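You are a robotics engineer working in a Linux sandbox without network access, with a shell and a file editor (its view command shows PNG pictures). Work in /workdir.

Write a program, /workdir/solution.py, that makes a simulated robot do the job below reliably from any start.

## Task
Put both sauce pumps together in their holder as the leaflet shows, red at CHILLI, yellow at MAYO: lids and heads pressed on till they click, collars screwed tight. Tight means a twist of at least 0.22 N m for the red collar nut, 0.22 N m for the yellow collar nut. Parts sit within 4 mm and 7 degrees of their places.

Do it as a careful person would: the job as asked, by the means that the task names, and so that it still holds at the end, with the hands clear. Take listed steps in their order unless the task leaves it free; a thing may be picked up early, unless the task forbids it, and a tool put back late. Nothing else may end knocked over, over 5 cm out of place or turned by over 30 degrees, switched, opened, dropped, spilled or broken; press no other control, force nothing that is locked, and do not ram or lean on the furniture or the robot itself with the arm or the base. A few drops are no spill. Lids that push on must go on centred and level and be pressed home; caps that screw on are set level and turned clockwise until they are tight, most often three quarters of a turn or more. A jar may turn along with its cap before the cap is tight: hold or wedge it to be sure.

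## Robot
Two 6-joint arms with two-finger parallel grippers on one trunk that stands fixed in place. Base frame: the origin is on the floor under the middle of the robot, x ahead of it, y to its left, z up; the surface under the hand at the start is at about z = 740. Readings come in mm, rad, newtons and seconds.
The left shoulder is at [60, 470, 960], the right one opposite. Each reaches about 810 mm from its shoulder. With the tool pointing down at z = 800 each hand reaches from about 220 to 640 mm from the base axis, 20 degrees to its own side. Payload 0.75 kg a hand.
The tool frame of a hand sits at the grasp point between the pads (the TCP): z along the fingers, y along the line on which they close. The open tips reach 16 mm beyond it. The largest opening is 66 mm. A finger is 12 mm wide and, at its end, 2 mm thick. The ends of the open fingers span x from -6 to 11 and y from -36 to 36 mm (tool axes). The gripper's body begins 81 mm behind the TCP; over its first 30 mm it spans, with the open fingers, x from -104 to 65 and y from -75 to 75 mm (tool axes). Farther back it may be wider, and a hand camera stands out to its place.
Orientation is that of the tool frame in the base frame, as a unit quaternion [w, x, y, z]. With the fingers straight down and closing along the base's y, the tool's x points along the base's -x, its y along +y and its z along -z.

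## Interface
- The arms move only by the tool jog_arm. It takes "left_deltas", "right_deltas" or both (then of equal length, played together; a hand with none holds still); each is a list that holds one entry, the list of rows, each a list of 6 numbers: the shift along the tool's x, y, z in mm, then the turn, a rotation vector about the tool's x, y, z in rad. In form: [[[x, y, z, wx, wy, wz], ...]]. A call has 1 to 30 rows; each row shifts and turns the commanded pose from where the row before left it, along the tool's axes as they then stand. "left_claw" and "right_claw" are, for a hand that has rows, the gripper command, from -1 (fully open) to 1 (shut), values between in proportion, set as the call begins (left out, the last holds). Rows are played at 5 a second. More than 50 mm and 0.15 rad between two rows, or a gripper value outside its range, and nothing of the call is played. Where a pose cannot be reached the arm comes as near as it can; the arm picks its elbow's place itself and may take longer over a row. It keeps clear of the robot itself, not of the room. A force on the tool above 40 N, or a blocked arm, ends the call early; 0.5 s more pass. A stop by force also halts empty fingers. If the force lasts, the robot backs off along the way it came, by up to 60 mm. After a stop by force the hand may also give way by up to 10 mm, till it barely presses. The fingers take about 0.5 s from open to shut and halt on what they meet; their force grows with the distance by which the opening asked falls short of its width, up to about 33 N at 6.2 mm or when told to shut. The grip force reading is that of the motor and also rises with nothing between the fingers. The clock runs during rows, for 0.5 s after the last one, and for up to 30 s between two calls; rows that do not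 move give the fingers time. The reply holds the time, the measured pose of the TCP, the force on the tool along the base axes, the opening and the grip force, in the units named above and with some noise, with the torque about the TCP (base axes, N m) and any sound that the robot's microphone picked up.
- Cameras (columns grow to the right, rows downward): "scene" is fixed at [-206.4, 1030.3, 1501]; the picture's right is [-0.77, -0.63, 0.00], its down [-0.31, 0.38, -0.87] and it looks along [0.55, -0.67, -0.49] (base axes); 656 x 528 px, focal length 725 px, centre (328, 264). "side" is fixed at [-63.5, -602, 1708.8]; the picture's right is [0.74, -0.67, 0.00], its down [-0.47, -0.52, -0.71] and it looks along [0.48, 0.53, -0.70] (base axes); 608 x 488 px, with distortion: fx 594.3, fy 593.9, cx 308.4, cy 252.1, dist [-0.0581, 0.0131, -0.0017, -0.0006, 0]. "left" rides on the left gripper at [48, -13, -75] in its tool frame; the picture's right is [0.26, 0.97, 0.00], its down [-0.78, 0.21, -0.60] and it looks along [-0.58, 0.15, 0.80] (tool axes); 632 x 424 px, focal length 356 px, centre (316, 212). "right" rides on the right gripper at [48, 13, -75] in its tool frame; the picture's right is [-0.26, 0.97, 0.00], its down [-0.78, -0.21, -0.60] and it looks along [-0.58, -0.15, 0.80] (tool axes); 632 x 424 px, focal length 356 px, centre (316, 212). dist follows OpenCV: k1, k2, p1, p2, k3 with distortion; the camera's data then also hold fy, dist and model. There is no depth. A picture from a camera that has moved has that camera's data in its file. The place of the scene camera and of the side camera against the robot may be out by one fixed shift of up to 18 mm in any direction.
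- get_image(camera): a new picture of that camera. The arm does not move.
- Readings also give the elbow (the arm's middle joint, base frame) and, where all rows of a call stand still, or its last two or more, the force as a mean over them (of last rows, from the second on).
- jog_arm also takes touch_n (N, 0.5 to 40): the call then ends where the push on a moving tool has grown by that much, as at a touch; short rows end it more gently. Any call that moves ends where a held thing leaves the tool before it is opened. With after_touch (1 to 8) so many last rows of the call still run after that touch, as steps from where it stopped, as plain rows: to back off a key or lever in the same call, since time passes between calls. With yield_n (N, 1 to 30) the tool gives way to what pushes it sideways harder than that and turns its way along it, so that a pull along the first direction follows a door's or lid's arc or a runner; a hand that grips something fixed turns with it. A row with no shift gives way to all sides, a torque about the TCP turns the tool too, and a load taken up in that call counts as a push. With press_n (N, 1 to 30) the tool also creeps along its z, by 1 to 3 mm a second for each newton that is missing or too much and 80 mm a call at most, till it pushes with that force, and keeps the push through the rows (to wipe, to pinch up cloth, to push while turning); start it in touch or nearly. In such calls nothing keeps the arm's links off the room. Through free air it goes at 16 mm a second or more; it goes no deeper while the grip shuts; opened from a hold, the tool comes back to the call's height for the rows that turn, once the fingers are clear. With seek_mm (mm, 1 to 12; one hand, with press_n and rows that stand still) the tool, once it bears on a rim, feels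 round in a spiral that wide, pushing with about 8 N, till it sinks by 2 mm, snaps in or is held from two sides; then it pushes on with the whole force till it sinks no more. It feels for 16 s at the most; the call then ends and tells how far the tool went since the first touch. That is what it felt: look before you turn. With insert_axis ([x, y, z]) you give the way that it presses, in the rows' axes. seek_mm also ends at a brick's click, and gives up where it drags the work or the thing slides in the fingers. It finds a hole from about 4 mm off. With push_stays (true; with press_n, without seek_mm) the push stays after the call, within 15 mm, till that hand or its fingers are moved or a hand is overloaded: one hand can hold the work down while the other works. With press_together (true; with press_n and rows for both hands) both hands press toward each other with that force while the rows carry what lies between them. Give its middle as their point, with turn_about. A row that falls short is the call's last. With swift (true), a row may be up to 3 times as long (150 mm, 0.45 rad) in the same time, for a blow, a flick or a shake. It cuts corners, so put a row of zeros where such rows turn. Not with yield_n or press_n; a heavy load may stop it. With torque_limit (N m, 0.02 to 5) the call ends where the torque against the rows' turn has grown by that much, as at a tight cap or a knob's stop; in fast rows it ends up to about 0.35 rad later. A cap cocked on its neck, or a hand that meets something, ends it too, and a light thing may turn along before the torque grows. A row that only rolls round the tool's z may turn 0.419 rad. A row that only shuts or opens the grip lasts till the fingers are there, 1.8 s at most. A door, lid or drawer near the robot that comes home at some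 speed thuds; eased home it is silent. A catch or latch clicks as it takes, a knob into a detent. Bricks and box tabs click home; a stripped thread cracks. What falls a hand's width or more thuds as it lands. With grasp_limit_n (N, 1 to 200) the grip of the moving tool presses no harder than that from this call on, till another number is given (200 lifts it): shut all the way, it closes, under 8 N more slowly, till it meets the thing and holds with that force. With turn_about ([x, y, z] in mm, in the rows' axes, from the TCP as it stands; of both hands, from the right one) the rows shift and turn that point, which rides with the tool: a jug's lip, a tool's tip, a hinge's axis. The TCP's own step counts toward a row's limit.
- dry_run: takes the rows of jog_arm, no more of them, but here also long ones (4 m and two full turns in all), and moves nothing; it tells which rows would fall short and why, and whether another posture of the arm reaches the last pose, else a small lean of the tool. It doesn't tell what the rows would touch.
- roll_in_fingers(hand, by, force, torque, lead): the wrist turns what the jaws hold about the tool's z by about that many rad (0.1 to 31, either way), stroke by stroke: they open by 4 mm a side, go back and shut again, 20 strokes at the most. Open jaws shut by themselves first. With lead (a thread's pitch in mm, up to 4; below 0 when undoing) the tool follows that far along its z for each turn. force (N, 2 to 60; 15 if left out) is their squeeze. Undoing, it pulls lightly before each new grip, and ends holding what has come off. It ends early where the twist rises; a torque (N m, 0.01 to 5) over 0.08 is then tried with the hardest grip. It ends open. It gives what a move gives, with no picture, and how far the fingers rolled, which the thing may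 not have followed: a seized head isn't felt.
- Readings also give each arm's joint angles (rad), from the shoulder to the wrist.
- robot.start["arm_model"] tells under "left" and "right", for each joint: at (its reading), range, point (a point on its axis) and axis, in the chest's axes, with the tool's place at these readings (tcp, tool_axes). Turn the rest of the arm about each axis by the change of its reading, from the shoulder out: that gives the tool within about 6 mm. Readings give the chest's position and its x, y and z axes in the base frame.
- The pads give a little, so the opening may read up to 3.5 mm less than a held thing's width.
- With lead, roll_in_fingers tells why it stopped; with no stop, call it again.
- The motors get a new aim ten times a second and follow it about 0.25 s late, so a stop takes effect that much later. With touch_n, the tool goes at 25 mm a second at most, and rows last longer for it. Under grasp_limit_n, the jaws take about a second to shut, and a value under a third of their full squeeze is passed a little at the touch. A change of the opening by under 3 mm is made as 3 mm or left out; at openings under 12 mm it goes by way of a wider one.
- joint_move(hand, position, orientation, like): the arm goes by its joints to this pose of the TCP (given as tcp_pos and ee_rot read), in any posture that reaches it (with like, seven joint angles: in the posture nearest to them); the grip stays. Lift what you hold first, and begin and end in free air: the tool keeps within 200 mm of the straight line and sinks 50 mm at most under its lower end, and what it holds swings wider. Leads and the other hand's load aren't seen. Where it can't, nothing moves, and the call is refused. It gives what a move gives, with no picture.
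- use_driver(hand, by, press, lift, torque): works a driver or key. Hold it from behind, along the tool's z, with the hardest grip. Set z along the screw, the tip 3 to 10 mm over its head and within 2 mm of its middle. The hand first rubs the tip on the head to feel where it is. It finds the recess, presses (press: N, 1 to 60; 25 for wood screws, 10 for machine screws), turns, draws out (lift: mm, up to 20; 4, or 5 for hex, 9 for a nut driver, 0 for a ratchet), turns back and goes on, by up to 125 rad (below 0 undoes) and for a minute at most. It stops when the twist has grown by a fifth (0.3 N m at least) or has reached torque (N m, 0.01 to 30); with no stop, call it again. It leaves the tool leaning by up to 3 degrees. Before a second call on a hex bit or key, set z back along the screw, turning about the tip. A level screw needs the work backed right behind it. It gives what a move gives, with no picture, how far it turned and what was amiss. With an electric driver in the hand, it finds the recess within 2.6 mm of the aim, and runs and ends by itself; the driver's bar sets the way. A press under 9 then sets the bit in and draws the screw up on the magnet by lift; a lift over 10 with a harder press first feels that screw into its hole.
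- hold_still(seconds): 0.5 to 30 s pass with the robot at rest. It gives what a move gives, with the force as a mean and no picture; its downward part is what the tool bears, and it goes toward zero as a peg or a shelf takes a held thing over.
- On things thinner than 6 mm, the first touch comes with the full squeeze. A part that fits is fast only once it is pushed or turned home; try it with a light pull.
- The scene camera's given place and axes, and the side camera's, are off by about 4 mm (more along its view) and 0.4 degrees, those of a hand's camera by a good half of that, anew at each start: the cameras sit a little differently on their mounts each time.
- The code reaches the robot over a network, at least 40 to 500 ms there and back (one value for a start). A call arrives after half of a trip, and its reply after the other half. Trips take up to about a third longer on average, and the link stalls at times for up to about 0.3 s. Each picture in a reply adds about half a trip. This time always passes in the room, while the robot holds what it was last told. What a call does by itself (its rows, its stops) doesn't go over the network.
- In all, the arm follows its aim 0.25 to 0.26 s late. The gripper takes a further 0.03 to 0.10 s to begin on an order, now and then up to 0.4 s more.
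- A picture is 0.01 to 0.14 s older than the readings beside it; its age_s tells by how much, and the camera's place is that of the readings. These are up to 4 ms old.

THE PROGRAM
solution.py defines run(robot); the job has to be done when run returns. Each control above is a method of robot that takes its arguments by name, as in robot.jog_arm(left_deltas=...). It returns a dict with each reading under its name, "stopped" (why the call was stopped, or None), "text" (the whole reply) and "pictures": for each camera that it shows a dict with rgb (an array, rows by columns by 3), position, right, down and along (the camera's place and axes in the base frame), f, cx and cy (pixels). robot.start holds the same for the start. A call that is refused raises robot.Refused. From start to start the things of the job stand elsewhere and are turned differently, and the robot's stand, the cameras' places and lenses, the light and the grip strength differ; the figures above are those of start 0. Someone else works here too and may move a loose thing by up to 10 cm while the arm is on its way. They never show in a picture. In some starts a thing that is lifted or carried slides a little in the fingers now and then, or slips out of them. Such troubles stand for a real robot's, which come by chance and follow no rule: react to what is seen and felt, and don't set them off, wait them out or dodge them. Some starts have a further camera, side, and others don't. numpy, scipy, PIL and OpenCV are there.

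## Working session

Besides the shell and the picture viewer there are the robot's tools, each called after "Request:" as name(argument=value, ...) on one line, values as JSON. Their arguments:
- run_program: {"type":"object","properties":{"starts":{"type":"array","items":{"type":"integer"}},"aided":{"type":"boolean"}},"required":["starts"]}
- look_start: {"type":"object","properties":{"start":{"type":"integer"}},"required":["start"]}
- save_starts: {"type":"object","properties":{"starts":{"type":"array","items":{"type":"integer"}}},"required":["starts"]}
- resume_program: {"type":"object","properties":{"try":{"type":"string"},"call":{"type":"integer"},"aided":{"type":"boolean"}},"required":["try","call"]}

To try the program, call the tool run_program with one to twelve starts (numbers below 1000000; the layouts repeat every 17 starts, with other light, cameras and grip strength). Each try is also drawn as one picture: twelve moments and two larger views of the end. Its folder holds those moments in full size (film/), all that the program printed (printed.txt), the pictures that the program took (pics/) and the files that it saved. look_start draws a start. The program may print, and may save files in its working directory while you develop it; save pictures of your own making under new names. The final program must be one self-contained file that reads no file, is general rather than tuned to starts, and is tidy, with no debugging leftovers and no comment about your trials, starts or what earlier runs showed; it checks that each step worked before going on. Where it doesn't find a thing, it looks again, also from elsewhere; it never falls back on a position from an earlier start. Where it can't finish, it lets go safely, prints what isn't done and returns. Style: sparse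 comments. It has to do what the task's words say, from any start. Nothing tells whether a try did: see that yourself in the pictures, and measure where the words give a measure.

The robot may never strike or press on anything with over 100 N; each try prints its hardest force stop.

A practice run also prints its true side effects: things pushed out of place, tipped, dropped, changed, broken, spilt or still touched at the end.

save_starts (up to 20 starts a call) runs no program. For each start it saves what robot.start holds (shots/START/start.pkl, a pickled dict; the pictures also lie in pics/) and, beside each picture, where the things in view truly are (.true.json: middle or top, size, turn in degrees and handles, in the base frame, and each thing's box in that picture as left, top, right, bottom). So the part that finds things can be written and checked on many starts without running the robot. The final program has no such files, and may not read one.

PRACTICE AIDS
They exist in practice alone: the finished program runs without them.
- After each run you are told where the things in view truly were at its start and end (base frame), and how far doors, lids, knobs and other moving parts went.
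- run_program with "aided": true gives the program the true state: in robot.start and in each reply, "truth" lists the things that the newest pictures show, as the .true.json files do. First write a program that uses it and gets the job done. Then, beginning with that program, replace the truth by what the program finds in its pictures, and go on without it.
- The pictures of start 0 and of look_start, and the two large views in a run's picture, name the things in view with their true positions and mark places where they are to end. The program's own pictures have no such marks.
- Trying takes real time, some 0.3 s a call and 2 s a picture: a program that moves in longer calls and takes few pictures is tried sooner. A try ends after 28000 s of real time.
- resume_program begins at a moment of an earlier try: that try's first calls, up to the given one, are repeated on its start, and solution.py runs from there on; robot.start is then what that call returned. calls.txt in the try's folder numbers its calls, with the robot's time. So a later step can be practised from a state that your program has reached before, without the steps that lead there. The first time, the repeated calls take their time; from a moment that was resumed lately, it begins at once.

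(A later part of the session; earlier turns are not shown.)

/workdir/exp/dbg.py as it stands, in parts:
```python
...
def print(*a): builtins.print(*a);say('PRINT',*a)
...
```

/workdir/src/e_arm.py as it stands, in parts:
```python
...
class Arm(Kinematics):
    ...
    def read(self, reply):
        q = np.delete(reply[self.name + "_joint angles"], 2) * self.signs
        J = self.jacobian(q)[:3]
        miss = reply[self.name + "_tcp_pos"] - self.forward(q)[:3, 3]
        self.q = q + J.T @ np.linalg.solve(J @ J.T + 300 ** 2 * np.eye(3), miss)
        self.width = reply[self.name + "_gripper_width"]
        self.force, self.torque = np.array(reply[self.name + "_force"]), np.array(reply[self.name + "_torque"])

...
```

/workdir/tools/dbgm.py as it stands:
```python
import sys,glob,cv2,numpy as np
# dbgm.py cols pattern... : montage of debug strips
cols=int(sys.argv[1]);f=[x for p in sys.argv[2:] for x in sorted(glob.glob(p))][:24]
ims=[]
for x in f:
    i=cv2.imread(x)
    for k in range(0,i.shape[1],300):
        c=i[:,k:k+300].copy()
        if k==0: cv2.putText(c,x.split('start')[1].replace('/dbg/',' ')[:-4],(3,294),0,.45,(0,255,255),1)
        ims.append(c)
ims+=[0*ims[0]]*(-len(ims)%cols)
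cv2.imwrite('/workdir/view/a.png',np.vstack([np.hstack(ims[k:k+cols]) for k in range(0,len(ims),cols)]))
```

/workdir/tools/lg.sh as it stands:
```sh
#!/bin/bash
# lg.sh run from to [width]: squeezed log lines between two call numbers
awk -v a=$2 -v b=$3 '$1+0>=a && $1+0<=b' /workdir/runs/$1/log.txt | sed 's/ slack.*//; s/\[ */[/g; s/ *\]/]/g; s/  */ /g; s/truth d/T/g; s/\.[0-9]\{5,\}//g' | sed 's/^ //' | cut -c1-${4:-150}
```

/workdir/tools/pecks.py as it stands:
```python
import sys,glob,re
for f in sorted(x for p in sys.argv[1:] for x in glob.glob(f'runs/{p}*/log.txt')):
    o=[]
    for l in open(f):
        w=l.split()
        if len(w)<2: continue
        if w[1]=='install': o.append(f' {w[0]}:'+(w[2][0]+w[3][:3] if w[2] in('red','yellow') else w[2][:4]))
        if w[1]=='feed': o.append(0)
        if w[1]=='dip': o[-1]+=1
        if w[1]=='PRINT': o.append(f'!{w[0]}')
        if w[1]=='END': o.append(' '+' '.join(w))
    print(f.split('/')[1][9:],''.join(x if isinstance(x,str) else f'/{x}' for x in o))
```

```bash
cd /workdir && grep "PRINT\|install" runs/052_start249/log.txt | cut -c1-120 | head -60; echo; grep "PRINT\|install head" runs/052_start250/log.txt | cut -c1-120 | head -30
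```

```text
   0  install jar [t=0]
 156  install jar [t=208]
 218  install lid [t=281]
 280  install lid [t=354]
 297   PRINT DROP yellow lid at 296; trying again
 507  install barrel [t=663]
 567  install barrel [t=738]
 620  install ball [t=802]
 678  install ball [t=890]
 742  install spring [t=983]
 827  install spring [t=1099]
1034  install plunger [t=1359]
1118  install plunger [t=1473]
1165  install nut [t=1533]
1230  install nut [t=1620]
1257   PRINT DROP yellow nut at 1256; trying again
1387   PRINT no grip brings the yellow nut to its place; trying again
1401   PRINT no grip brings the yellow nut to its place; trying again
1414   PRINT no grip brings the yellow nut to its place; trying again
1591   PRINT no nut for the yellow pump is to be seen; trying again
1901   PRINT no grip brings the yellow nut to its place; trying again
  File "solution.py", line 2121, in install
    job.install(kind, pump)
  File "solution.py", line 2307, in install
    _install(s,*a)
  File "solution.py", line 2125, in install

 103   PRINT DROP red jar at 102; trying again
 251   PRINT the red lid slipped out of the fingers; trying again
 452   PRINT DROP barrel at 451; trying again
 696   PRINT DROP ball at 695; trying again
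 895   PRINT DROP spring at 894; trying again
1046   PRINT DROP spring at 1045; trying again
1135   PRINT DROP red plunger at 1134; trying again
1336   PRINT DROP red nut at 1335; trying again
1567  install head [t=2298]
1798   PRINT the red head does not go past the plunger; trying again
1852  install head [t=2674]
1926  PRINT The red pump is assembled.
1926  PRINT The yellow pump is assembled.
```

```bash
cd /workdir && cat > tools/jam.py <<'E'
import re,glob,numpy as np
R=[]
for f in sorted(glob.glob('runs/0[345]*/log.txt')):
    L=open(f).read().split('\n');rel=None
    for i,l in enumerate(L):
        m=re.search(r'barrel T\d+ truth d\[[^]]*\] y(-?\d+) t\d+ \| holder.*lid T\d+ truth d\[[^]]*\] y(-?\d+)',l)
        if m: rel=int(m[1])-int(m[2]);ys=(int(m[1]),int(m[2]))
        if re.search('feed .* lid 55',l) and rel is not None:
            hs=[]
            for k in L[i+1:]:
                if 'fasten' in k or 'PRINT' in k: break
                m=re.search(r'descend +\(\d+\) \[([^]]*)\]',k)
                if m: hs.append(-float(m[1].split()[2]))
            R.append((rel,sum(28<h<45 for h in hs),sum(h>45 for h in hs),f,ys))
print(len(R))
a=np.array([r[:3] for r in R],float)
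for col in(1,2):
  for N in(4,6,8,10,12,14,16,18,20,24,32,48):
    z=np.exp(1j*N*np.radians(a[:,0]));s=a[:,col]>0
    print(col,N,s.sum(),round(abs(z[s].mean()),2),round(abs((z*a[:,col]).sum()/a[:,col].sum()),2))
for r in R:
    if r[1]+r[2]: print(r)
E
python3 tools/jam.py
```

```text
105
1 4 13 0.16 0.12
1 6 13 0.38 0.39
1 8 13 0.22 0.19
1 10 13 0.33 0.29
1 12 13 0.28 0.29
1 14 13 0.3 0.35
1 16 13 0.34 0.08
1 18 13 0.24 0.29
1 20 13 0.06 0.21
1 24 13 0.14 0.32
1 32 13 0.46 0.5
1 48 13 0.09 0.09
2 4 4 0.34 0.65
2 6 4 0.52 0.64
2 8 4 0.45 0.37
2 10 4 0.37 0.16
2 12 4 0.37 0.34
2 14 4 0.1 0.29
2 16 4 0.46 0.52
2 18 4 0.57 0.65
2 20 4 0.17 0.53
2 24 4 0.53 0.81
2 32 4 0.52 0.5
2 48 4 0.86 0.91
(56, 1, 0, 'runs/037_start11/log.txt', (-41, -97))
(55, 3, 0, 'runs/037_start12/log.txt', (-32, -87))
(-61, 0, 3, 'runs/044_start204/log.txt', (-170, -109))
(-12, 1, 0, 'runs/044_start205/log.txt', (-100, -88))
(210, 1, 0, 'runs/044_start208/log.txt', (94, -116))
(283, 5, 0, 'runs/045_start209/log.txt', (131, -152))
(-46, 5, 0, 'runs/045_start212/log.txt', (-99, -53))
(165, 0, 1, 'runs/045_start212/log.txt', (122, -43))
(153, 2, 0, 'runs/048_start217/log.txt', (86, -67))
(-39, 1, 0, 'runs/048_start217/log.txt', (-108, -69))
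(52, 1, 0, 'runs/051_start222/log.txt', (133, 81))
(-1, 2, 0, 'runs/051_start231/log.txt', (-60, -59))
(104, 0, 5, 'runs/051_start235/log.txt', (44, -60))
(-80, 1, 0, 'runs/051_start237/log.txt', (-176, -96))
(128, 0, 1, 'runs/052_start240/log.txt', (12, -116))
(167, 3, 0, 'runs/052_start251/log.txt', (-11, -178))
(-66, 5, 0, 'runs/052_start252/log.txt', (-132, -66))
```

```bash
cd /workdir && tools/lg.sh 052_start250 1600 1852 170 | grep -v "settle\|match\| fit " | cut -c1-230 | head -90; cat runs/0{48,49,50,51,52}*/printed.txt | grep -v DROP | sed 's/red \|yellow //; s/left\|right/x/' | sort | uniq -c | sort -rn | head -30
```

```text
1603 head T2 T[0.4 2.5 -0.8] y-125 t1 | holder T0 T[-1. -0.7 -0.1] y-85 t0 | lid T0 T[-1.8 -0.3 0.4] y-86 t0 | barrel T0 T[-1. -0.6 0.5] y-86 t0 | plunger T1 T[-2.4 -0.1 
1603 inspect left (17) lean 24
1603 feed left plunger 0 0.8 
1606 dip 944 (2) 5.2 F[-2.1 2.4 6.8] T[0.8 2.2 -1.5] y-124 t2
1615 dip 944 (2) 5.1 F[0.1 1.2 2.5] T[1. 2.7 -0.5] y-124 t2
1621 dip 944 (2) 5.2 F[-3.9 3. 3.5] T[1. 2.1 -0.5] y-125 t2
1632 head T1 T[0. 3.1 -0.9] y-125 t3 | holder T0 T[-1. 1.3 -0.1] y-85 t0 | lid T0 T[-3.9 1.7 0.2] y-86 t0 | barrel T0 T[-2.9 1.4 0.5] y-86 t0 | plunger T1 T[-3.4 2.1 -0.4
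1632 inspect left (10) lean 26
1640 dip 944 (2) 5.2 F[-1.3 3. 1.8] T[0.2 3.1 -0.6] y-124 t2
1646 dip 944 (1) 7.7 F[-1.9 1.6 0.5] T[0. 2.4 -0.9] y-124 t2
1651 dip 944 (2) 5.1 F[-1.3 1.6 4.2] T[0.7 3.1 -0.6] y-124 t2
1659 dip 944 (2) 5.0 F[-0.9 1.2 2.3] T[0.1 2.6 -0.4] y-124 t2
1672 head T2 T[-0.1 2.5 -1.2] y-124 t3 | holder T0 T[-0.6 -1.4 -0.1] y-85 t0 | lid T1 T[-3.2 0.8 0.2] y-86 t0 | barrel T0 T[-1.8 -0.8 0.5] y-86 t0 | plunger T1 T[-2.5 1. 
1672 inspect left (12) lean 27
1676 dip 944 (2) 5.5 F[-0.9 0.5 2.8] T[0.6 2.4 -0.8] y-123 t2
1682 dip 944 (2) 5.3 F[0.5 -0.3 3.6] T[0. 2.7 -0.7] y-124 t2
1688 dip 944 (2) 5.0 F[-0.9 0.8 2.1] T[0.9 2.8 -1.3] y-123 t2
1693 dip 944 (2) 5.2 F[0. 0.8 2.8] T[0.1 2.4 -0.4] y-123 t3
1706 head T3 T[0.3 1.9 -0.4] y-123 t3 | holder T0 T[-0.6 -1.7 -0.1] y-85 t0 | lid T1 T[-3.1 0.9 0.2] y-86 t0 | barrel T0 T[-1.9 0.2 0.5] y-86 t0 | plunger T1 T[-2.6 0.4 -
1706 inspect left (12) lean 26
1710 dip 944 (2) 4.8 F[-3.5 1.9 2.5] T[-0.3 2.2 -0.2] y-123 t1
1718 dip 944 (2) 4.6 F[-2.8 3.2 3.2] T[-0.3 2.4 -0.2] y-123 t1
1725 dip 944 (2) 5.0 F[0.3 -0.9 1.6] T[0.5 1.9 -0.3] y-123 t1
1734 dip 944 (2) 5.0 F[-3.1 3.3 3.4] T[0. 2.3 0.1] y-123 t2
1748 head T2 T[1. 2.5 -0.2] y-123 t2 | holder T0 T[-0.1 -2.4 -0.1] y-85 t0 | lid T0 T[-3.2 1. 0.2] y-86 t0 | barrel T0 T[-2.4 0.4 0.5] y-86 t0 | plunger T1 T[-3. 0.7 -0.3
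1748 inspect left (13) lean 25
1754 dip 943 (2) 4.9 F[-3.1 2.8 1.5] T[0.9 2.4 -0.4] y-123 t2
1760 dip 943 (2) 5.2 F[-1.7 1. 1.6] T[0.6 2.5 -0.4] y-123 t1
1768 dip 943 (2) 5.1 F[0.2 0.8 4.7] T[0.5 2.5 -0.2] y-123 t2
1775 dip 943 (2) 5.0 F[-4.5 3.1 1.8] T[0.5 3. -0.4] y-123 t1
1789 head T0 T[-1. 2.1 -1.] y-123 t2 | holder T0 T[-2.2 -0. -0.1] y-85 t0 | lid T0 T[-3.9 0.3 0.4] y-86 t0 | barrel T0 T[-4. -0.5 0.5] y-86 t0 | plunger T1 T[-3.8 -0.1 -0
1789 inspect left (13) lean 25
1797 dip 944 (2) 5.4 F[-4.5 3.2 3.3] T[-1.3 2.4 -1.6] y-123 t3
1798 PRINT the red head does not go past the plunger; trying again
1798 back_off 
1798 fit_part red head 
1798 insert left 
1821 head T1 T[-1.7 2.5 -1.3] y-123 t2 | holder T0 T[-2.1 -0.6 -0.1] y-85 t0 | lid T1 T[-3.1 0. 0.4] y-86 t0 | barrel T0 T[-2.8 -0.7 0.5] y-86 t0 | plunger T0 T[-3. -0.3 
1821 inspect left (17) lean 25
1821 feed left plunger 0 0.8 
1829 dip 944 (4) 0.9 F[-3.2 0.6 4.7] T[-1.8 2.3 -1.3] y-122 t2
1832 descend (3) [-0.6 2.4 -2.2] F[0.6 -1.4 5.8] T[-1.9 1.8 -0.8] y-122 t2
1835 descend (3) [-1.2 2.6 -2.] F[0.3 -1.1 9.9] T[-1.4 1.9 -0.6] y-122 t2
1839 head T1 T[-1.1 3.9 -0.6] y-122 t2 | holder T0 T[-2.7 2.8 -0.1] y-85 t0 | lid T0 T[-3.9 1.6 0.] y-85 t0 | barrel T0 T[-3.4 2.6 0.5] y-86 t0 | plunger T3 T[-3.5 2. -0.
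1839 inspect left (4) lean 26
1839 press left red head 21 
1840 > [508.2 77.3 963.8] [-3.2 1.9 9.8] [-5. -5. -1.] 31.6 T[-3.9 1.6 0.] y-85 t0 T[-1. 3.9 -1.] y-122 t1
1841 > [508.3 77.3 963.1] [-1.1 0.4 12.9] [4. 5. 0.] 31.6 T[-3.9 1.6 0.] y-85 t0 T[-1.1 3.9 -0.3] y-122 t1
1842 !! left jog_arm None ['heard: snap'] [507.6 77.9 958.4] 31.6
1842 > [507.6 77.9 958.4] [1.1 -1.9 17.] [4. 5. 3.] 31.6 T[-3.9 1.6 0.] y-85 t0 T[-1.3 3.2 -0.9] y-122 t1
1843 > [508.4 76.8 958.8] [2. -2.5 -0.3] [6. 9. 1.] 31.5 T[-3.9 1.6 1.] y-85 t0 T[-1.2 3.5 -0.] y-122 t1
1852 confirm red head (0) True
1852 head T1 T[-2.3 0.9 0.3] y-122 t2 | holder T0 T[-1.8 1.3 -0.1] y-85 t0 | lid T0 T[-1.9 1.2 0.] y-85 t0 | barrel T0 T[-2.3 1.5 0.5] y-85 t0 | plunger T4 T[-3.6 3.7 -0.
1852 check_seat left red head (7) True [-2.8 4.3 0.3 -0.4 -1.1 -36.8]
1852 install head [t=2674]
1852 fit_part yellow head 
1852 take right yellow head 
     44 The pump is assembled.
     14 the x hand has no room there; trying again
     10 no grip brings the ball to its place; trying again
      7 CRASH SystemError('too many troubles')
      6 the ball is no longer where it was; trying again
      5 the x arm does not get to its goal; trying again
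      5 the nut does not go past the barrel; trying again
      5 the head does not go past the plunger; trying again
      5 no grip brings the nut to its place; trying again
      5 no grip brings the head to its place; trying again
      4 the barrel is no longer where it was; trying again
      4 no jar for the pump is to be seen; trying again
      3 the holder is no longer where it was; trying again
      3 the barrel slipped out of the fingers; trying again
      3 no grip brings the barrel to its place; trying again
      2 the spring sticks on its way down; trying again
      2 the nut is no longer where it was; trying again
      2 the nut does not go home; trying again
      2 the jar is no longer where it was; trying again
      2 the barrel sticks on its way down; trying again
      2 the barrel has been moved; trying again
      2 the ball does not sit in its place; trying again
      2 CRASH SystemError('enough')
      1 the x hand missed its grip; trying again
      1 the spring slipped out of the fingers; trying again
      1 the spring does not go past the barrel; trying again
      1 the plunger slipped out of the fingers; trying again
      1 the plunger is no longer where it was; trying again
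      1 the nut slipped out of the fingers; trying again
      1 the nut has been moved; trying again
```

```bash
cd /workdir && grep -l "does not go past\|sticks" runs/0{48,49,50,51,52}*/printed.txt | while read f; do echo $f $(grep "does not go past\|sticks" $f | sed 's/; trying again//; s/the //g' | tr '\n' ';'); done; python3 tools/dbgm.py 1 runs/052_start250/dbg/1603_meas* runs/052_start250/dbg/1672_meas* runs/052_start250/dbg/1748_meas*
```

```text
runs/048_start219/printed.txt red nut does not go past barrel;red nut does not go past barrel;red nut does not go past barrel;red nut does not go past barrel;red nut does not go past barrel;
runs/051_start222/printed.txt spring sticks on its way down;
runs/051_start226/printed.txt red head sticks on its way down;
runs/051_start228/printed.txt yellow head does not go past plunger;yellow head does not go past plunger;
runs/051_start235/printed.txt barrel sticks on its way down;
runs/051_start236/printed.txt yellow head does not go past plunger;
runs/051_start237/printed.txt yellow head does not go past plunger;
runs/052_start246/printed.txt spring sticks on its way down;spring does not go past barrel;
runs/052_start250/printed.txt red head does not go past plunger;
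runs/052_start252/printed.txt barrel sticks on its way down;Traceback (most recent call last):
  File "/workdir/tools/dbgm.py", line 7, in <module>
    for k in range(0,i.shape[1],300):
                     ^^^^^^^
AttributeError: 'NoneType' object has no attribute 'shape'
```

View /workdir/view/a.png

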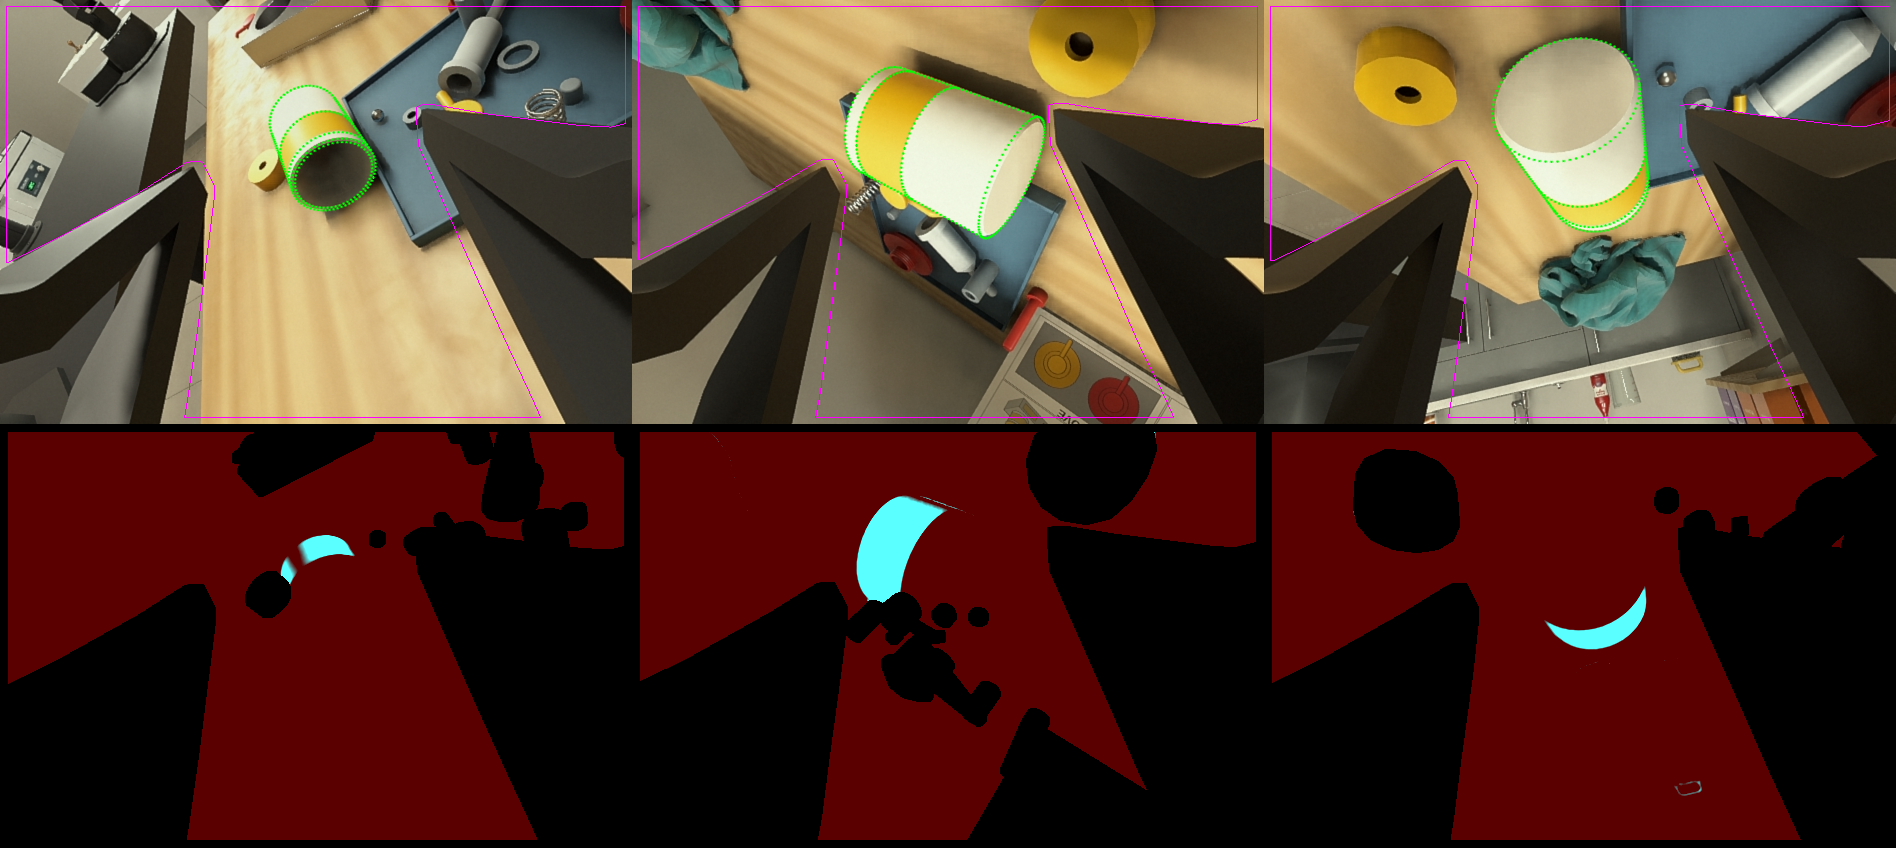

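```bash
cd /workdir && python3 tools/dbgm.py 6 runs/052_start250/dbg/1603_meas*.jpg runs/052_start250/dbg/1672_meas*.jpg runs/052_start250/dbg/1748_meas*.jpg runs/052_start250/dbg/1821_meas*.jpg; tools/lg.sh 052_start250 1600 1852 400 | grep "match\| fit " | cut -c1-250 | head -12; python3 tools/pecks.py 052 | tail -20
```

```text
1603 match red head 0.52 d[0.6 -0.2 -1.3 0.5 1.4 -0.5] T[-0.2 3.2 -0.7] y-125 t1
1603 match red head 0.47 d[-0. -0. 0.1 0. 0. 0.] T[-0.2 3.7 -0.3] y-125 t1
1603 fit head 0.54/195 d[0.8 -0.2 -1.4 0.9 1.4 -0.3] | holder 0.78/84 d[-0.3 1.3 0. 0. 0. -0.3] | lid 0.73/142 d[1. 1.5 -0.5 -0.1 -0. -0.5] | barrel 0.00/0 d[0.6 2.1 0. 0. -0. -0.5] | plunger 0.79/121 d[0.7 2.1 0.1 0.7 0.2 -0.5] | nut 0.28/186 d[1.3 
1632 match red head 0.49 d[-0.2 -0. -0.5 0.5 -0.1 0.4] T[0.2 2.8 -0.9] y-125 t3
1632 match red head 0.37 d[0. -0.2 1.1 -0.5 3.2 -0.1] T[-1. 4.2 3.7] y-125 t3
1632 match red head 0.24 d[-1.6 0.4 4.3 -0.5 -0.8 0.6] T[-3.6 5. -1.6] y-125 t3
1632 match red head 0.28 d[1.5 -0.5 1.3 0.4 8.1 1.] T[-0.9 3.7 6.8] y-125 t3
1632 match red head 0.17 d[-2.4 0.2 4.1 -1. 2.1 -0.3] T[-6. 6.6 -6.7] y-125 t3
1632 match red head 0.25 d[3.7 -0.3 -3.8 -1.2 1.1 0.5] T[0.9 2.3 10.8] y-125 t3
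1632 match red head 0.16 d[-2.5 0.3 2.1 -0.3 0.7 0.4] T[-8.2 6.5 -12.1] y-125 t3
1632 match red head 0.26 d[-3.8 -0.7 5.4 0.6 -2.3 0.] T[-13.9 10.4 21.3] y-125 t3
1632 match red head 0.17 d[-0.4 -0. 0.7 -0.2 0.9 0.2] T[-10.5 8.2 -16.8] y-125 t3
239  0:jar!102!138!138/1 220:jar/1 269:lid!287/3 385:lid/1 447:barr!467!484!495!509/1/3 738:barr!759/1/1 848:ball!880/1 946:ball/1 1004:spri/5 1094:spri/3 1156:plun!1171!1320/1 1549:plun!1567/1 1638:nut!1689/1/1/1 1962 END t=3670 cpu=270 mem=300
240  0:jar!105/1 169:jar/2 235:lid!247/1 332:lid/8 459:barr!477/1/1 557:barr!566!591/1/1 725:ball/1 780:ball/1 844:spri!856 860:spri!876!919!919/1 998:plun!1019/1 1126:plun!1143/1 1198:nut/1/1/1 1263:nut/1/1/2 1355:head!1377!1399/2 1577:head!1595/12!1777!1777 1777 END t=2606 cpu=202 mem=293
241  0:jar/1 140:jar/1 205:lid/2 272:lid/1 339:barr/1/1 400:barr/1/3 473:ball/1 525:ball!556 564:spri!581/3 715:spri!732/1 850:plun/1 902:plun!926/2 1060:nut!1081/1/1/1 1196:nut!1214/1/1/2 1291:head/1 1385:head/1!1460!1460 1460 END t=2510 cpu=163 mem=289
243  0:jar/2 137:jar/2 200:lid/2 273:lid!324/2 413:barr!485/1/1 620:barr!628!665/1/1 788:ball/1 850:ball/2 918:spri/1 963:spri!981/1 1045:plun/1 1092:plun!1109/2 1218:nut!1230!1276!1296!1434/1/1/2 1685:nut/1/1/1 1749:head!1774/3 1985 END t=3113 cpu=271 mem=291
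244  0:jar/1 173:jar/1 228:lid/2 297:lid/3 366:barr/1/1 420:barr/1/2 522:ball/1 574:ball/1 632:spri!650/11 784:spri/4 871:plun/1 916:plun/1 963:nut/1/1/2 1053:nut!1069/1/4/1 1258:head/1 1355:head/1!1416!1416 1416 END t=2052 cpu=146 mem=287
246  0:jar/2 143:jar/1 228:lid/2 298:lid/1 358:barr!378/1/1 511:barr!525/1/1 704:ball!735/1 795:ball!835/1 897:spri!914/1 998:spri/2!1055/20!1261/2 1352:plun!1370/1 1448:plun/1 1497:nut/1/1/1 1560:nut!1582/1/1/1 1657:head!1677!1709!1725!1740!1843!1858 1858 END t=3336 cpu=236 mem=302
249  0:jar/2 156:jar/2 218:lid/2 280:lid!297/4 507:barr/1/1 567:barr/1/1 620:ball/1 678:ball/1 742:spri/4 827:spri/16 1034:plun/1 1118:plun/1 1165:nut/1/1/1 1230:nut!1257!1387!1401!1414!1591!1901 1901 END t=2566 cpu=312 mem=391
250  0:jar!103/1 174:jar/3 235:lid!251/1 313:lid/2 379:barr/1/1 437:barr!452/1/2 598:ball/1 667:ball!696/1 876:spri!895/4 1027:spri!1046/2 1120:plun!1135/1 1265:plun/1 1315:nut!1336/1/1/1 1501:nut/1/1/1 1567:head/20!1798/1 1852:head/1!1926!1926 1926 END t=2784 cpu=220 mem=306
251  0:jar/2 148:jar/3 216:lid/1 278:lid/2 341:barr!359/1/1 422:barr!446/1/2 606:ball!640/1 705:ball/1 760:spri/4 823:spri/1 872:plun!884/1 1011:plun!1028/1 1152:nut/1/2/1 1214:nut!1234/1/1/1 1306:head/1 1362:head/1!1436!1436 1436 END t=2309 cpu=160 mem=301
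252  0:jar/1 143:jar!177!177/1 263:lid/1 326:lid/1 382:barr!448/1/1!580/1/0!607!667!699!774 774 END t=1242 cpu=116 mem=296
254  0:jar/1 166:jar/1 215:lid/1 276:lid/2 339:barr!413/1/1 493:barr!510 517:ball/1 581:ball!616 620:spri!640/2 705:spri/1 753:plun/1 800:plun/2 862:nut!878/1/1/5 1048:nut!1070 1076:head/1 1170:head!1195/1!1354!1354 1354 END t=1877 cpu=139 mem=286
255  0:jar/1 136:jar!156!176!352!525!700!877 877 END t=1626 cpu=433 mem=431
```

View /workdir/view/a.png

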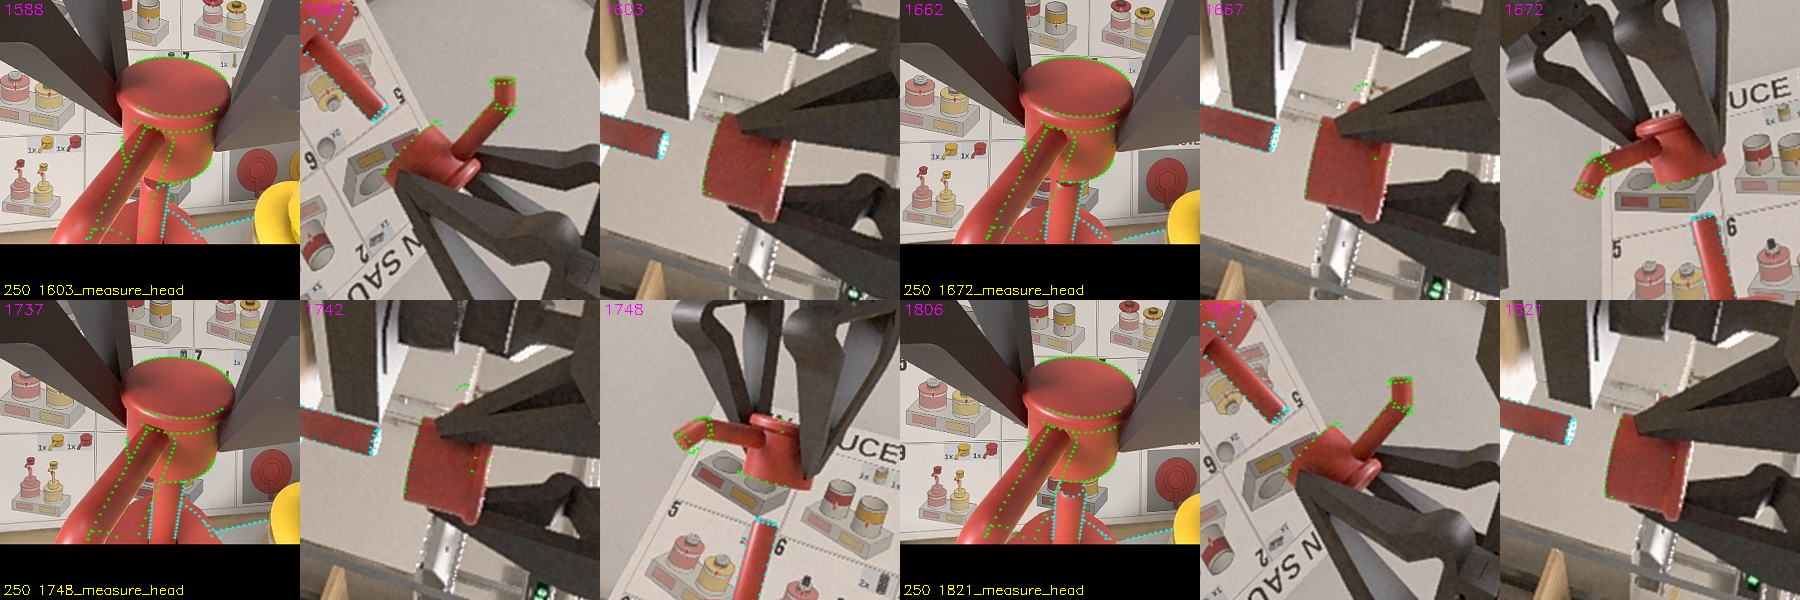

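```bash
cd /workdir && sed -n 120,299p src/d_view.py; cat tools/dev.py
```

```text
            for solid, at in thing.shape.solids:
                T = self.frame_of(thing) @ thing.T @ at
                if not (on_trays and thing.kind == "tray" and isinstance(solid, Box)):
                    self.blank(free, apply(T, solid.hull))
        return cv2.erode(free, np.ones((5, 5), np.uint8))

    def colour_slopes(self, thing, uv, normals, reach):
        """How fast the colour changes along each normal, and whether it does so across it."""
        probes = (across(uv, normals, reach + 0.5, aside) for aside in (-1.2, 1.2))
        a, b = (np.dstack([sample(self.tones, at) / 1e4, sample(self.tints[thing.colour], at) / 2550]) for at in probes)
        slope = norm((a + b)[:, 2:] - (a + b)[:, :-2]) / 2
        return slope, slope > norm(a - b)[:, 1:-1] / 1.6

    def coil_slopes(self, thing, uv, normals, reach):
        """A spring ends where the picture becomes less busy."""
        coil = COIL * self.f / norm(self.eye - thing.middle)
        window = int(coil) + 1
        probes = (across(uv, normals, reach + window, aside * coil) for aside in np.linspace(-0.4, 0.4, 5))
        busy = np.mean([sample(self.tints["busy"], at) / 255 for at in probes], 0)
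        slope = ndimage.convolve1d(busy, np.sign(np.arange(-2 * window, 2 * window + 1)) / (2 * window))[:, 2 * window:-2 * window]
        return 0.12 * np.maximum(slope, 0), slope > 0.1

    def edge_profiles(self, thing, uv, normals, reach):
        """Along each normal, at half-pixel steps: where an edge lies exactly, its contrast and its strength."""
        slope, valid = (self.coil_slopes if thing.kind == "spring" else self.colour_slopes)(thing, uv, normals, reach + 0.5)
        before, here, after = slope[:, :-2], slope[:, 1:-1], slope[:, 2:]
        peak = (here >= before) & (here > after) & valid[:, 1:-1]
        peak &= sample(self.clear, across(uv, normals, reach), cv2.INTER_NEAREST) > 0
        fine = np.clip((after - before) / np.maximum(2 * (2 * here - after - before), 1e-9), -0.5, 0.5)
        return np.arange(-reach, reach + 0.1, 0.5) + 0.5 * fine, here, peak * here ** 2 / (here ** 2 + 0.02 ** 2)

    def edge_offsets(self, thing, uv, normals, reach):
        """Signed distance along each normal to the likeliest edge, and that edge's strength."""
        where, contrast, strength = self.edge_profiles(thing, uv, normals, reach)
        best = np.arange(len(uv)), (strength * np.sqrt(contrast) * np.exp(-2 * (where / reach) ** 2)).argmax(1)
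        return where[best], strength[best]

    def edge_motion(self, thing, P, normals):
        """How edge points move along their normals with the thing's pose, the camera's, and a loaded hand's drift."""
        local, frame = unapply(self.T, P), self.frame_of(thing)
        push = np.c_[normals, -(normals * local[:, :2]).sum(1) / local[:, 2]] * self.f / local[:, 2:] @ self.T[:3, :3].T
        lever = np.cross(P - (frame @ thing.T)[:3, 3], push)
        return (np.c_[push @ frame[:3, :3], lever @ frame[:3, :3]],
                np.c_[push, np.cross(P - self.eye, push)] * -(thing.hand is not self.arm),
                push * (bool(thing.hand) - bool(self.arm.held)))


def reset(views):
    for view in views:
        view.update(np.zeros(6))


def align(things, freedoms, views, others, reach=24):
    """Finds by trial the mix of the given pose changes that lays most of the outlines on edges."""
    rows = []
    for thing, view in itertools.product(things, views):
        P, uv, normals = view.outline(thing, others, 7)
        if len(P):
            strength = view.edge_profiles(thing, uv, normals, reach)[2].astype(np.float32)
            rows.append((view.edge_motion(thing, P, normals)[0] @ freedoms.T, strength))
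    if not len(freedoms) or sum(len(J) for J, _ in rows) < 15:
        return
    (J, strength), random = joined(rows), np.random.default_rng(0)
    leverage = (J @ np.linalg.inv(J.T @ J + 10 * np.eye(len(freedoms))) * J).sum(1)
    best = np.zeros((2, 1, len(freedoms)))
    for scale, width in ((1, 9), (0.4, 5), (0.15, 3)):
        near = np.pad(cv2.blur(cv2.dilate(strength, np.ones((1, width))), (width, 1)), ((0, 0), (1, 1)), "mean")
        steps = np.r_[0 * best[0], random.uniform(-1, 1, (50 * len(freedoms) ** 2, len(freedoms)))]
        trials = best + np.multiply.outer([scale, 0.3 * scale], steps)
        columns = np.clip(2 * (trials @ J.T + reach) + 1.5, 0, 4 * reach + 2).astype(int)
        scores = near[np.arange(len(J)), columns] @ leverage / leverage.sum() - 0.3 / np.sqrt(len(J)) * norm(trials)
        best = trials[[0, 1], scores.argmax(1), None]
    for thing in things:
        thing.T = nudged(thing.T, best[scores.max(1).argmax(), 0] @ freedoms)


def fit(spreads, views, others=(), reaches=(6, 4, 3, 2, 2), slack=(0.4, 0.08 * DEG), belief=None):
    """Moves things, each within its spread, so that their edges match the views.

    belief, a pair of arms and the information held on their errors, lets those errors be refined too.
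    Returns for each thing the share of its edge points that were found, and their number.
    """
    things = list(spreads)
    arms, information = belief or ((), np.zeros((0, 0)))
    first = [t.T for t in things]
    known = np.concatenate([[]] + [a.errors for a in arms])
    spread = np.concatenate([spreads[t] for t in things] + [np.repeat(slack, 3) / (10 if v.arm.held else 1) for v in views] + [[1.5] * 3])
    loaded = {t.hand for t in things if t.hand}
    size = len(spread) + len(known)
    prior = np.diag(np.r_[1 / spread ** 2, 0 * known])
    prior[len(spread):, len(spread):] = information
    scene = things + [t for t in others if t not in spreads]
    for reach in reaches:
        H = prior.copy()
        g = -prior @ np.concatenate([offset(t.T, T) for t, T in zip(things, first)] + [v.slack for v in views]
                                    + [sum((a.drift for a in loaded), 0 * Z), np.concatenate([[]] + [a.errors for a in arms]) - known])
        found, total = np.zeros(len(things)), np.zeros(len(things))
        for j, view in enumerate(views):
            columns, chain = 6 * (len(things) + j) + np.arange(6), np.eye(6)
            if arms:
                T = view.arm.true_camera(view.q, view.mount)
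                moved = [offset(view.arm.true_camera(view.q, view.mount, view.arm.errors + 1e-4 * d), T) for d in np.eye(14)]
                columns = np.r_[columns, len(spread) + 14 * arms.index(view.arm) + np.arange(14)]
                chain = np.c_[chain, np.array(moved).T / 1e-4]
            for i, thing in enumerate(things):
                P, uv, normals = view.outline(thing, scene)
                if len(P) < 6:
                    continue
                miss, strength = view.edge_offsets(thing, uv, normals, reach)
                by_thing, by_camera, by_drift = view.edge_motion(thing, P, normals)
                J = np.c_[by_thing, by_camera @ chain, by_drift * bool(loaded)]
                weight = strength / (1 + (miss / (0.4 * reach)) ** 2) ** 2 / (0.6 * reach) ** 2
                at = np.r_[6 * i + np.arange(6), columns, len(spread) - 3 + np.arange(3)]
                H[np.ix_(at, at)] += J.T * weight @ J
                g[at] += J.T * weight @ miss
                found[i] += (np.sqrt(strength) * (np.abs(miss) < 1.3)).sum()
                total[i] += len(P)
        step = np.linalg.solve(H, g)
        moves = step[:len(spread) - 3].reshape(-1, 6)
        for arm in loaded:
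            arm.drift = arm.drift + step[len(spread) - 3:len(spread)]
        for thing, move in zip(things, moves):
            thing.T = nudged(thing.T, move)
        for arm, change in zip(arms, step[len(spread):].reshape(-1, 14)):
            arm.errors = arm.errors + change
        for view, move in zip(views, moves[len(things):]):
            view.update(view.slack + move)
    return {t: (f / max(n, 1), n) for t, f, n in zip(things, found, total)}


def matched_features(views):
    sift, features, pairs = cv2.SIFT_create(1000, contrastThreshold=0.02), [], []
    for view in views:
        mask = cv2.erode(view.clear, np.ones((17, 17), np.uint8))
        points, codes = sift.detectAndCompute(cv2.createCLAHE(2.5, (4, 3)).apply(cv2.cvtColor(view.rgb, cv2.COLOR_RGB2GRAY)), mask)
        if len(points) > 12:
            xy = (np.array([p.pt for p in points]) - 0.25 - view.centre) / view.f
            features.append((view, np.c_[xy, np.ones(len(xy))], np.sqrt(codes / codes.sum(1, keepdims=True))))
    for (a, rays_a, codes_a), (b, rays_b, codes_b) in itertools.combinations(features, 2):
        likeness = codes_a @ codes_b.T
        partner = likeness.argmax(1)
        second, best = (1 - np.partition(likeness, -2, axis=1)[:, -2:]).T
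        plane = unit(np.cross(b.eye - a.eye, rays_a @ a.T[:3, :3].T))
        good = np.flatnonzero((best < 0.56 * second) & (likeness.argmax(0)[partner] == np.arange(len(partner)))
                              & (np.abs((plane * unit(rays_b[partner] @ b.T[:3, :3].T)).sum(1)) < 0.25))
        if len(good) >= 12:
            inliers = cv2.findEssentialMat(rays_a[good, :2], rays_b[partner[good], :2], np.eye(3), cv2.RANSAC, 0.99, 1 / a.f)[1]
            good = good[inliers.ravel() > 0] if inliers is not None else []
        if len(good) >= 12:
            good = good[::len(good) // 40 + 1]
            pairs.append(([views.index(a)] * len(good), [views.index(b)] * len(good), rays_a[good], rays_b[partner[good]]))
    return pairs


def calibrate(arms, views):
    """Finds the arms' errors from features that several views share; returns the information gained."""
    pairs, spread = matched_features(views), np.tile(Kinematics.SPREAD, len(arms))
    if not pairs:
        return np.diag(1 / spread ** 2)
    i, j, rays_i, rays_j = joined(pairs)

    def misses(x):
        errors = dict(zip(arms, (x * spread).reshape(-1, 14)))
        T = np.array([v.arm.true_camera(v.q, v.mount, errors[v.arm]) for v in views])
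        Ri, Rj, base = T[i, :3, :3], T[j, :3, :3], T[j, :3, 3] - T[i, :3, 3]
        u, v = np.einsum("nij,nj->ni", Ri, rays_i), np.einsum("nij,nj->ni", Rj, rays_j)
        line_j, line_i = np.einsum("nji,nj->ni", Rj, np.cross(base, u)), np.einsum("nji,nj->ni", Ri, np.cross(base, v))
        return (line_j * rays_j).sum(1) / norm(np.c_[line_i[:, :2], line_j[:, :2]]) * views[0].f

    x = np.zeros(len(spread))
    for scale in (30, 15, 8, 8, 4, 4, 2, 2, 1, 1, 0.6, 0.6, 0.6):
        miss = misses(x)
        J = np.array([misses(x + 1e-3 * d) - miss for d in np.eye(len(x))]).T / 1e-3
        weight = 1 / (1 + (miss / scale) ** 2) / (2 * scale) ** 2
        H = J.T * weight @ J + np.eye(len(x))
        x -= np.linalg.solve(H, J.T * weight @ miss + x)
    for arm, errors in zip(arms, (x * spread).reshape(-1, 14)):
        arm.errors = errors
    reset(views)
    return H / np.outer(spread, spread)
import sys,glob,pickle,time
sys.path.insert(0,'tools')
for _f in sorted(glob.glob('src/[a-z]_*.py')): exec(compile(open(_f).read(),_f,'exec'))
from mont import mont
from lay import things as lay_things
np.set_printoptions(suppress=True,linewidth=170,precision=2)
def truth_things(ts):
    out=[]
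    for t in ts:
        k=t['name'].split()[-1];c=t['name'].split()[0];c=c if c in('red','yellow') else 'grey'
        if t['tilt']>10 and k!='ball': continue
        R=rot(t['yaw']*DEG*Z);p=np.array(t['centre'])-R@SHAPES[k].middle
        p[2]=t['foot_top_z'][0] if k!='ball' else p[2]
        out.append(Thing(k,c,pose(p,R)))
    return out
def draw(v,things,s=1,mask=True):
    o=cv2.resize(v.rgb[...,::-1],None,fx=s,fy=s,interpolation=cv2.INTER_CUBIC)
    if mask: cv2.drawContours(o,[c*s for c in cv2.findContours(v.clear,cv2.RETR_LIST,cv2.CHAIN_APPROX_SIMPLE)[0]],-1,(255,0,255))
    for t in things:
        for u in v.outline(t,things)[1]: cv2.circle(o,tuple(np.rint(((u+.5)*s-.5)*16).astype(int)),10 if s<3 else 16,(0,255,0),-1,cv2.LINE_AA,4)
    return o
def crop(v,t,things,n=400):
    u=v.project(apply(v.frame_of(t)@t.T,t.shape.hull));c=(u.min(0)+u.max(0))/2;s=n/((u.max(0)-u.min(0)).max()*1.05+10)
    M=np.array([[-s,0,n/2+s*c[0]],[0,-s,n/2+s*c[1]]]);o=cv2.warpAffine(v.rgb[...,::-1].copy(),M,(n,n),flags=cv2.INTER_CUBIC)
    for x in v.outline(t,things,5)[1]: cv2.circle(o,tuple(np.rint((M[:,:2]@x+M[:,2])*16).astype(int)),14,(0,255,0),-1,cv2.LINE_AA,4)
    return o
def crop2(v,ts,things,n=500,pad=40):
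    t=ts[0];u=v.project(apply(v.frame_of(t)@t.T,t.shape.hull));u=np.clip(u,0,[632,424]);c=(u.min(0)+u.max(0))/2;s=n/((u.max(0)-u.min(0)).max()*1.1+pad)
    M=np.array([[-s,0,n/2+s*c[0]],[0,-s,n/2+s*c[1]]]);o=cv2.warpAffine((255*(v.rgb[...,::-1]/255)**.7).astype(np.uint8),M,(n,n),flags=cv2.INTER_CUBIC)
    for t,col in zip(ts,[(0,255,0)]+[(255,255,0)]*9):
        for x in v.outline(t,things,5)[1]: cv2.circle(o,tuple(np.rint((M[:,:2]@x+M[:,2])*16).astype(int)),13,col,-1,cv2.LINE_AA,4)
    return o
def mkarms():
    A={'left':Kinematics((60,470,960)),'right':Kinematics((60,-470,960))}
    for n,a in A.items(): a.cast=np.zeros(2);a.name=n;a.held=None;a.width=66;a.claim=[];a.side=np.sign(a.shoulder[1]);a.other=A['left' if n=='right' else 'right']
    return A
def canon(side,j):
    s=-1 if side=='left' else 1
    return np.array([s*j[0],j[1],j[3],s*j[4],j[5],s*j[6]])
def shots(run,cal=2):
    A=mkarms();(A['left'].errors,A['right'].errors),_=pickle.load(open(f'runs/cal{cal}.pkl','rb'))
    out=[]
    for s in pickle.load(open(f'runs/{run}/shots.pkl','rb')):
        v=View(s['im'],A[s['h']],s['q'],s['w']);v.truth=s['truth'];v.tag=s['tag'];out.append(v)
    return out
def tt(v,kind,near):
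    T=[t for t in truth_things(v.truth) if t.kind not in('tray','leaflet')]
    return min((t for t in T if t.kind==kind),key=lambda t:norm(t.middle-near)),T
def survey_views(s,errors=None):
    A=mkarms();arms=list(A.values())
    if errors is not None: arms[0].errors,arms[1].errors=errors
    S=pickle.load(open(glob.glob(f'runs/*_start{s}/shots.pkl')[0],'rb'))[:20]
    return arms,[mkview(A,x) for x in S]
def mkview(A,x):
    a=A[x['h']];a.q,a.width,a.other.q,a.other.width=x['q'],x['w'],x['q2'],x.get('w2',66);return View(x['im'],a)
SC=np.r_[[DEG]*8,1,1,1,[DEG]*3]
def scene(s):
    e,c,T=pickle.load(open(f'runs/scene{s}.pkl','rb'))
    st=pickle.load(open('shots/2/start.pkl','rb'))
    class Rb: start=st
    L,R=Arm(Rb,'left'),Arm(Rb,'right');L.other,R.other=R,L;L.errors,R.errors=e;L.cast,R.cast=c
    S=Scene([L,R]);S.things=[Thing(*t) for t in T]
    for t in S.all('ball'): t.T=t.T@pose(7*Z)
    for a in S.arms: a.q=a.joints_for(S.home(a))
    return S
def load(path):
    D=pickle.load(open(path,'rb'));A=mkarms();d=path.split('dbg/')[0];V=[]
    for a,e,c in zip(A.values(),D['errors'],D['cast']): a.errors,a.cast=e,c
    for a,e in zip(A.values(),D.get('drift',())): a.drift=e
    K=[]
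    for k,c,T,h in D['things']:
        t=Thing(k,c,T);K.append(t)
        if h: t.hand=A[h];A[h].held=t
    for p in D['views']:
        v=View.__new__(View);v.__dict__.update(p);v.arm=A[p['h']];v.arm.q=v.q;v.clear=cv2.imdecode(p['clear'],0)
        if 'other_q' not in p:
            o=v.arm.other;q0=q=o.inverse(p['other_tool'])
            for _ in range(4): q=q0-o.joint_errors(q)
            v.other_q=q
        v.arm.other.q=v.other_q;v.update(np.zeros(6))
        v.rgb=cv2.imread(picfile(d,p['n']))[...,::-1].copy();V.append(v)
    return V,K,[K[i] for i in D['ts']],D
def picfile(d,n):
    calls=[int(l.split()[0]) for l in open(d+'calls.txt') if 'get_image' in l]
    files=sorted((f for f in glob.glob(d+'pics/*.png') if '/000_' not in f),key=lambda f:int(f.split('/')[-1].split('_')[0]))
    return dict(zip(calls[::-1],files[::-1]))[n]
def run_views(run,lo=0,hi=90):
    import json
    d=f'runs/{run}/';A=mkarms();st=pickle.load(open(d+'calls.pkl','rb'));V=[]
    first={h:next(c for c in st if c['h']==h) for h in A}
    for n in [int(l.split()[0]) for l in open(d+'calls.txt') if 'get_image' in l]:
        if lo<=n<=hi:
            for h,a in A.items():
                c=([first[h]]+[c for c in st if c['h']==h and c['n']<=n])[-1];a.q,a.width=c['q'],c['w']
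            f=picfile(d,n);p=json.load(open(f[:-3]+'json'));p['rgb']=cv2.imread(f)[...,::-1].copy();V.append(View(p,A[f.split('_')[-1][:-4]]));V[-1].n=n
    return list(A.values()),V
def scene_at(path):
    D=pickle.load(open(path,'rb'));st=pickle.load(open('shots/2/start.pkl','rb'))
    class Rb: start=st
    S=Job(Rb);A={a.name:a for a in S.arms}
    for a,e,c in zip(S.arms,D['errors'],D['cast']): a.errors,a.cast=e,c;a.q=a.joints_for(S.home(a))
    S.things=[Thing(*t[:3]) for t in D['things']];S.holder=S.all('holder')[0];S.pumps=[Pump(c,S.holder) for c in WELLS]
    for p in S.pumps:
        for k in SEATS:
            for t in S.all(k):
                if norm((t.T[:3,3]-p.mouth('holder'))[:2])<10: p.parts[k]=t
    return S,S.things[D['ts'][0]]
```

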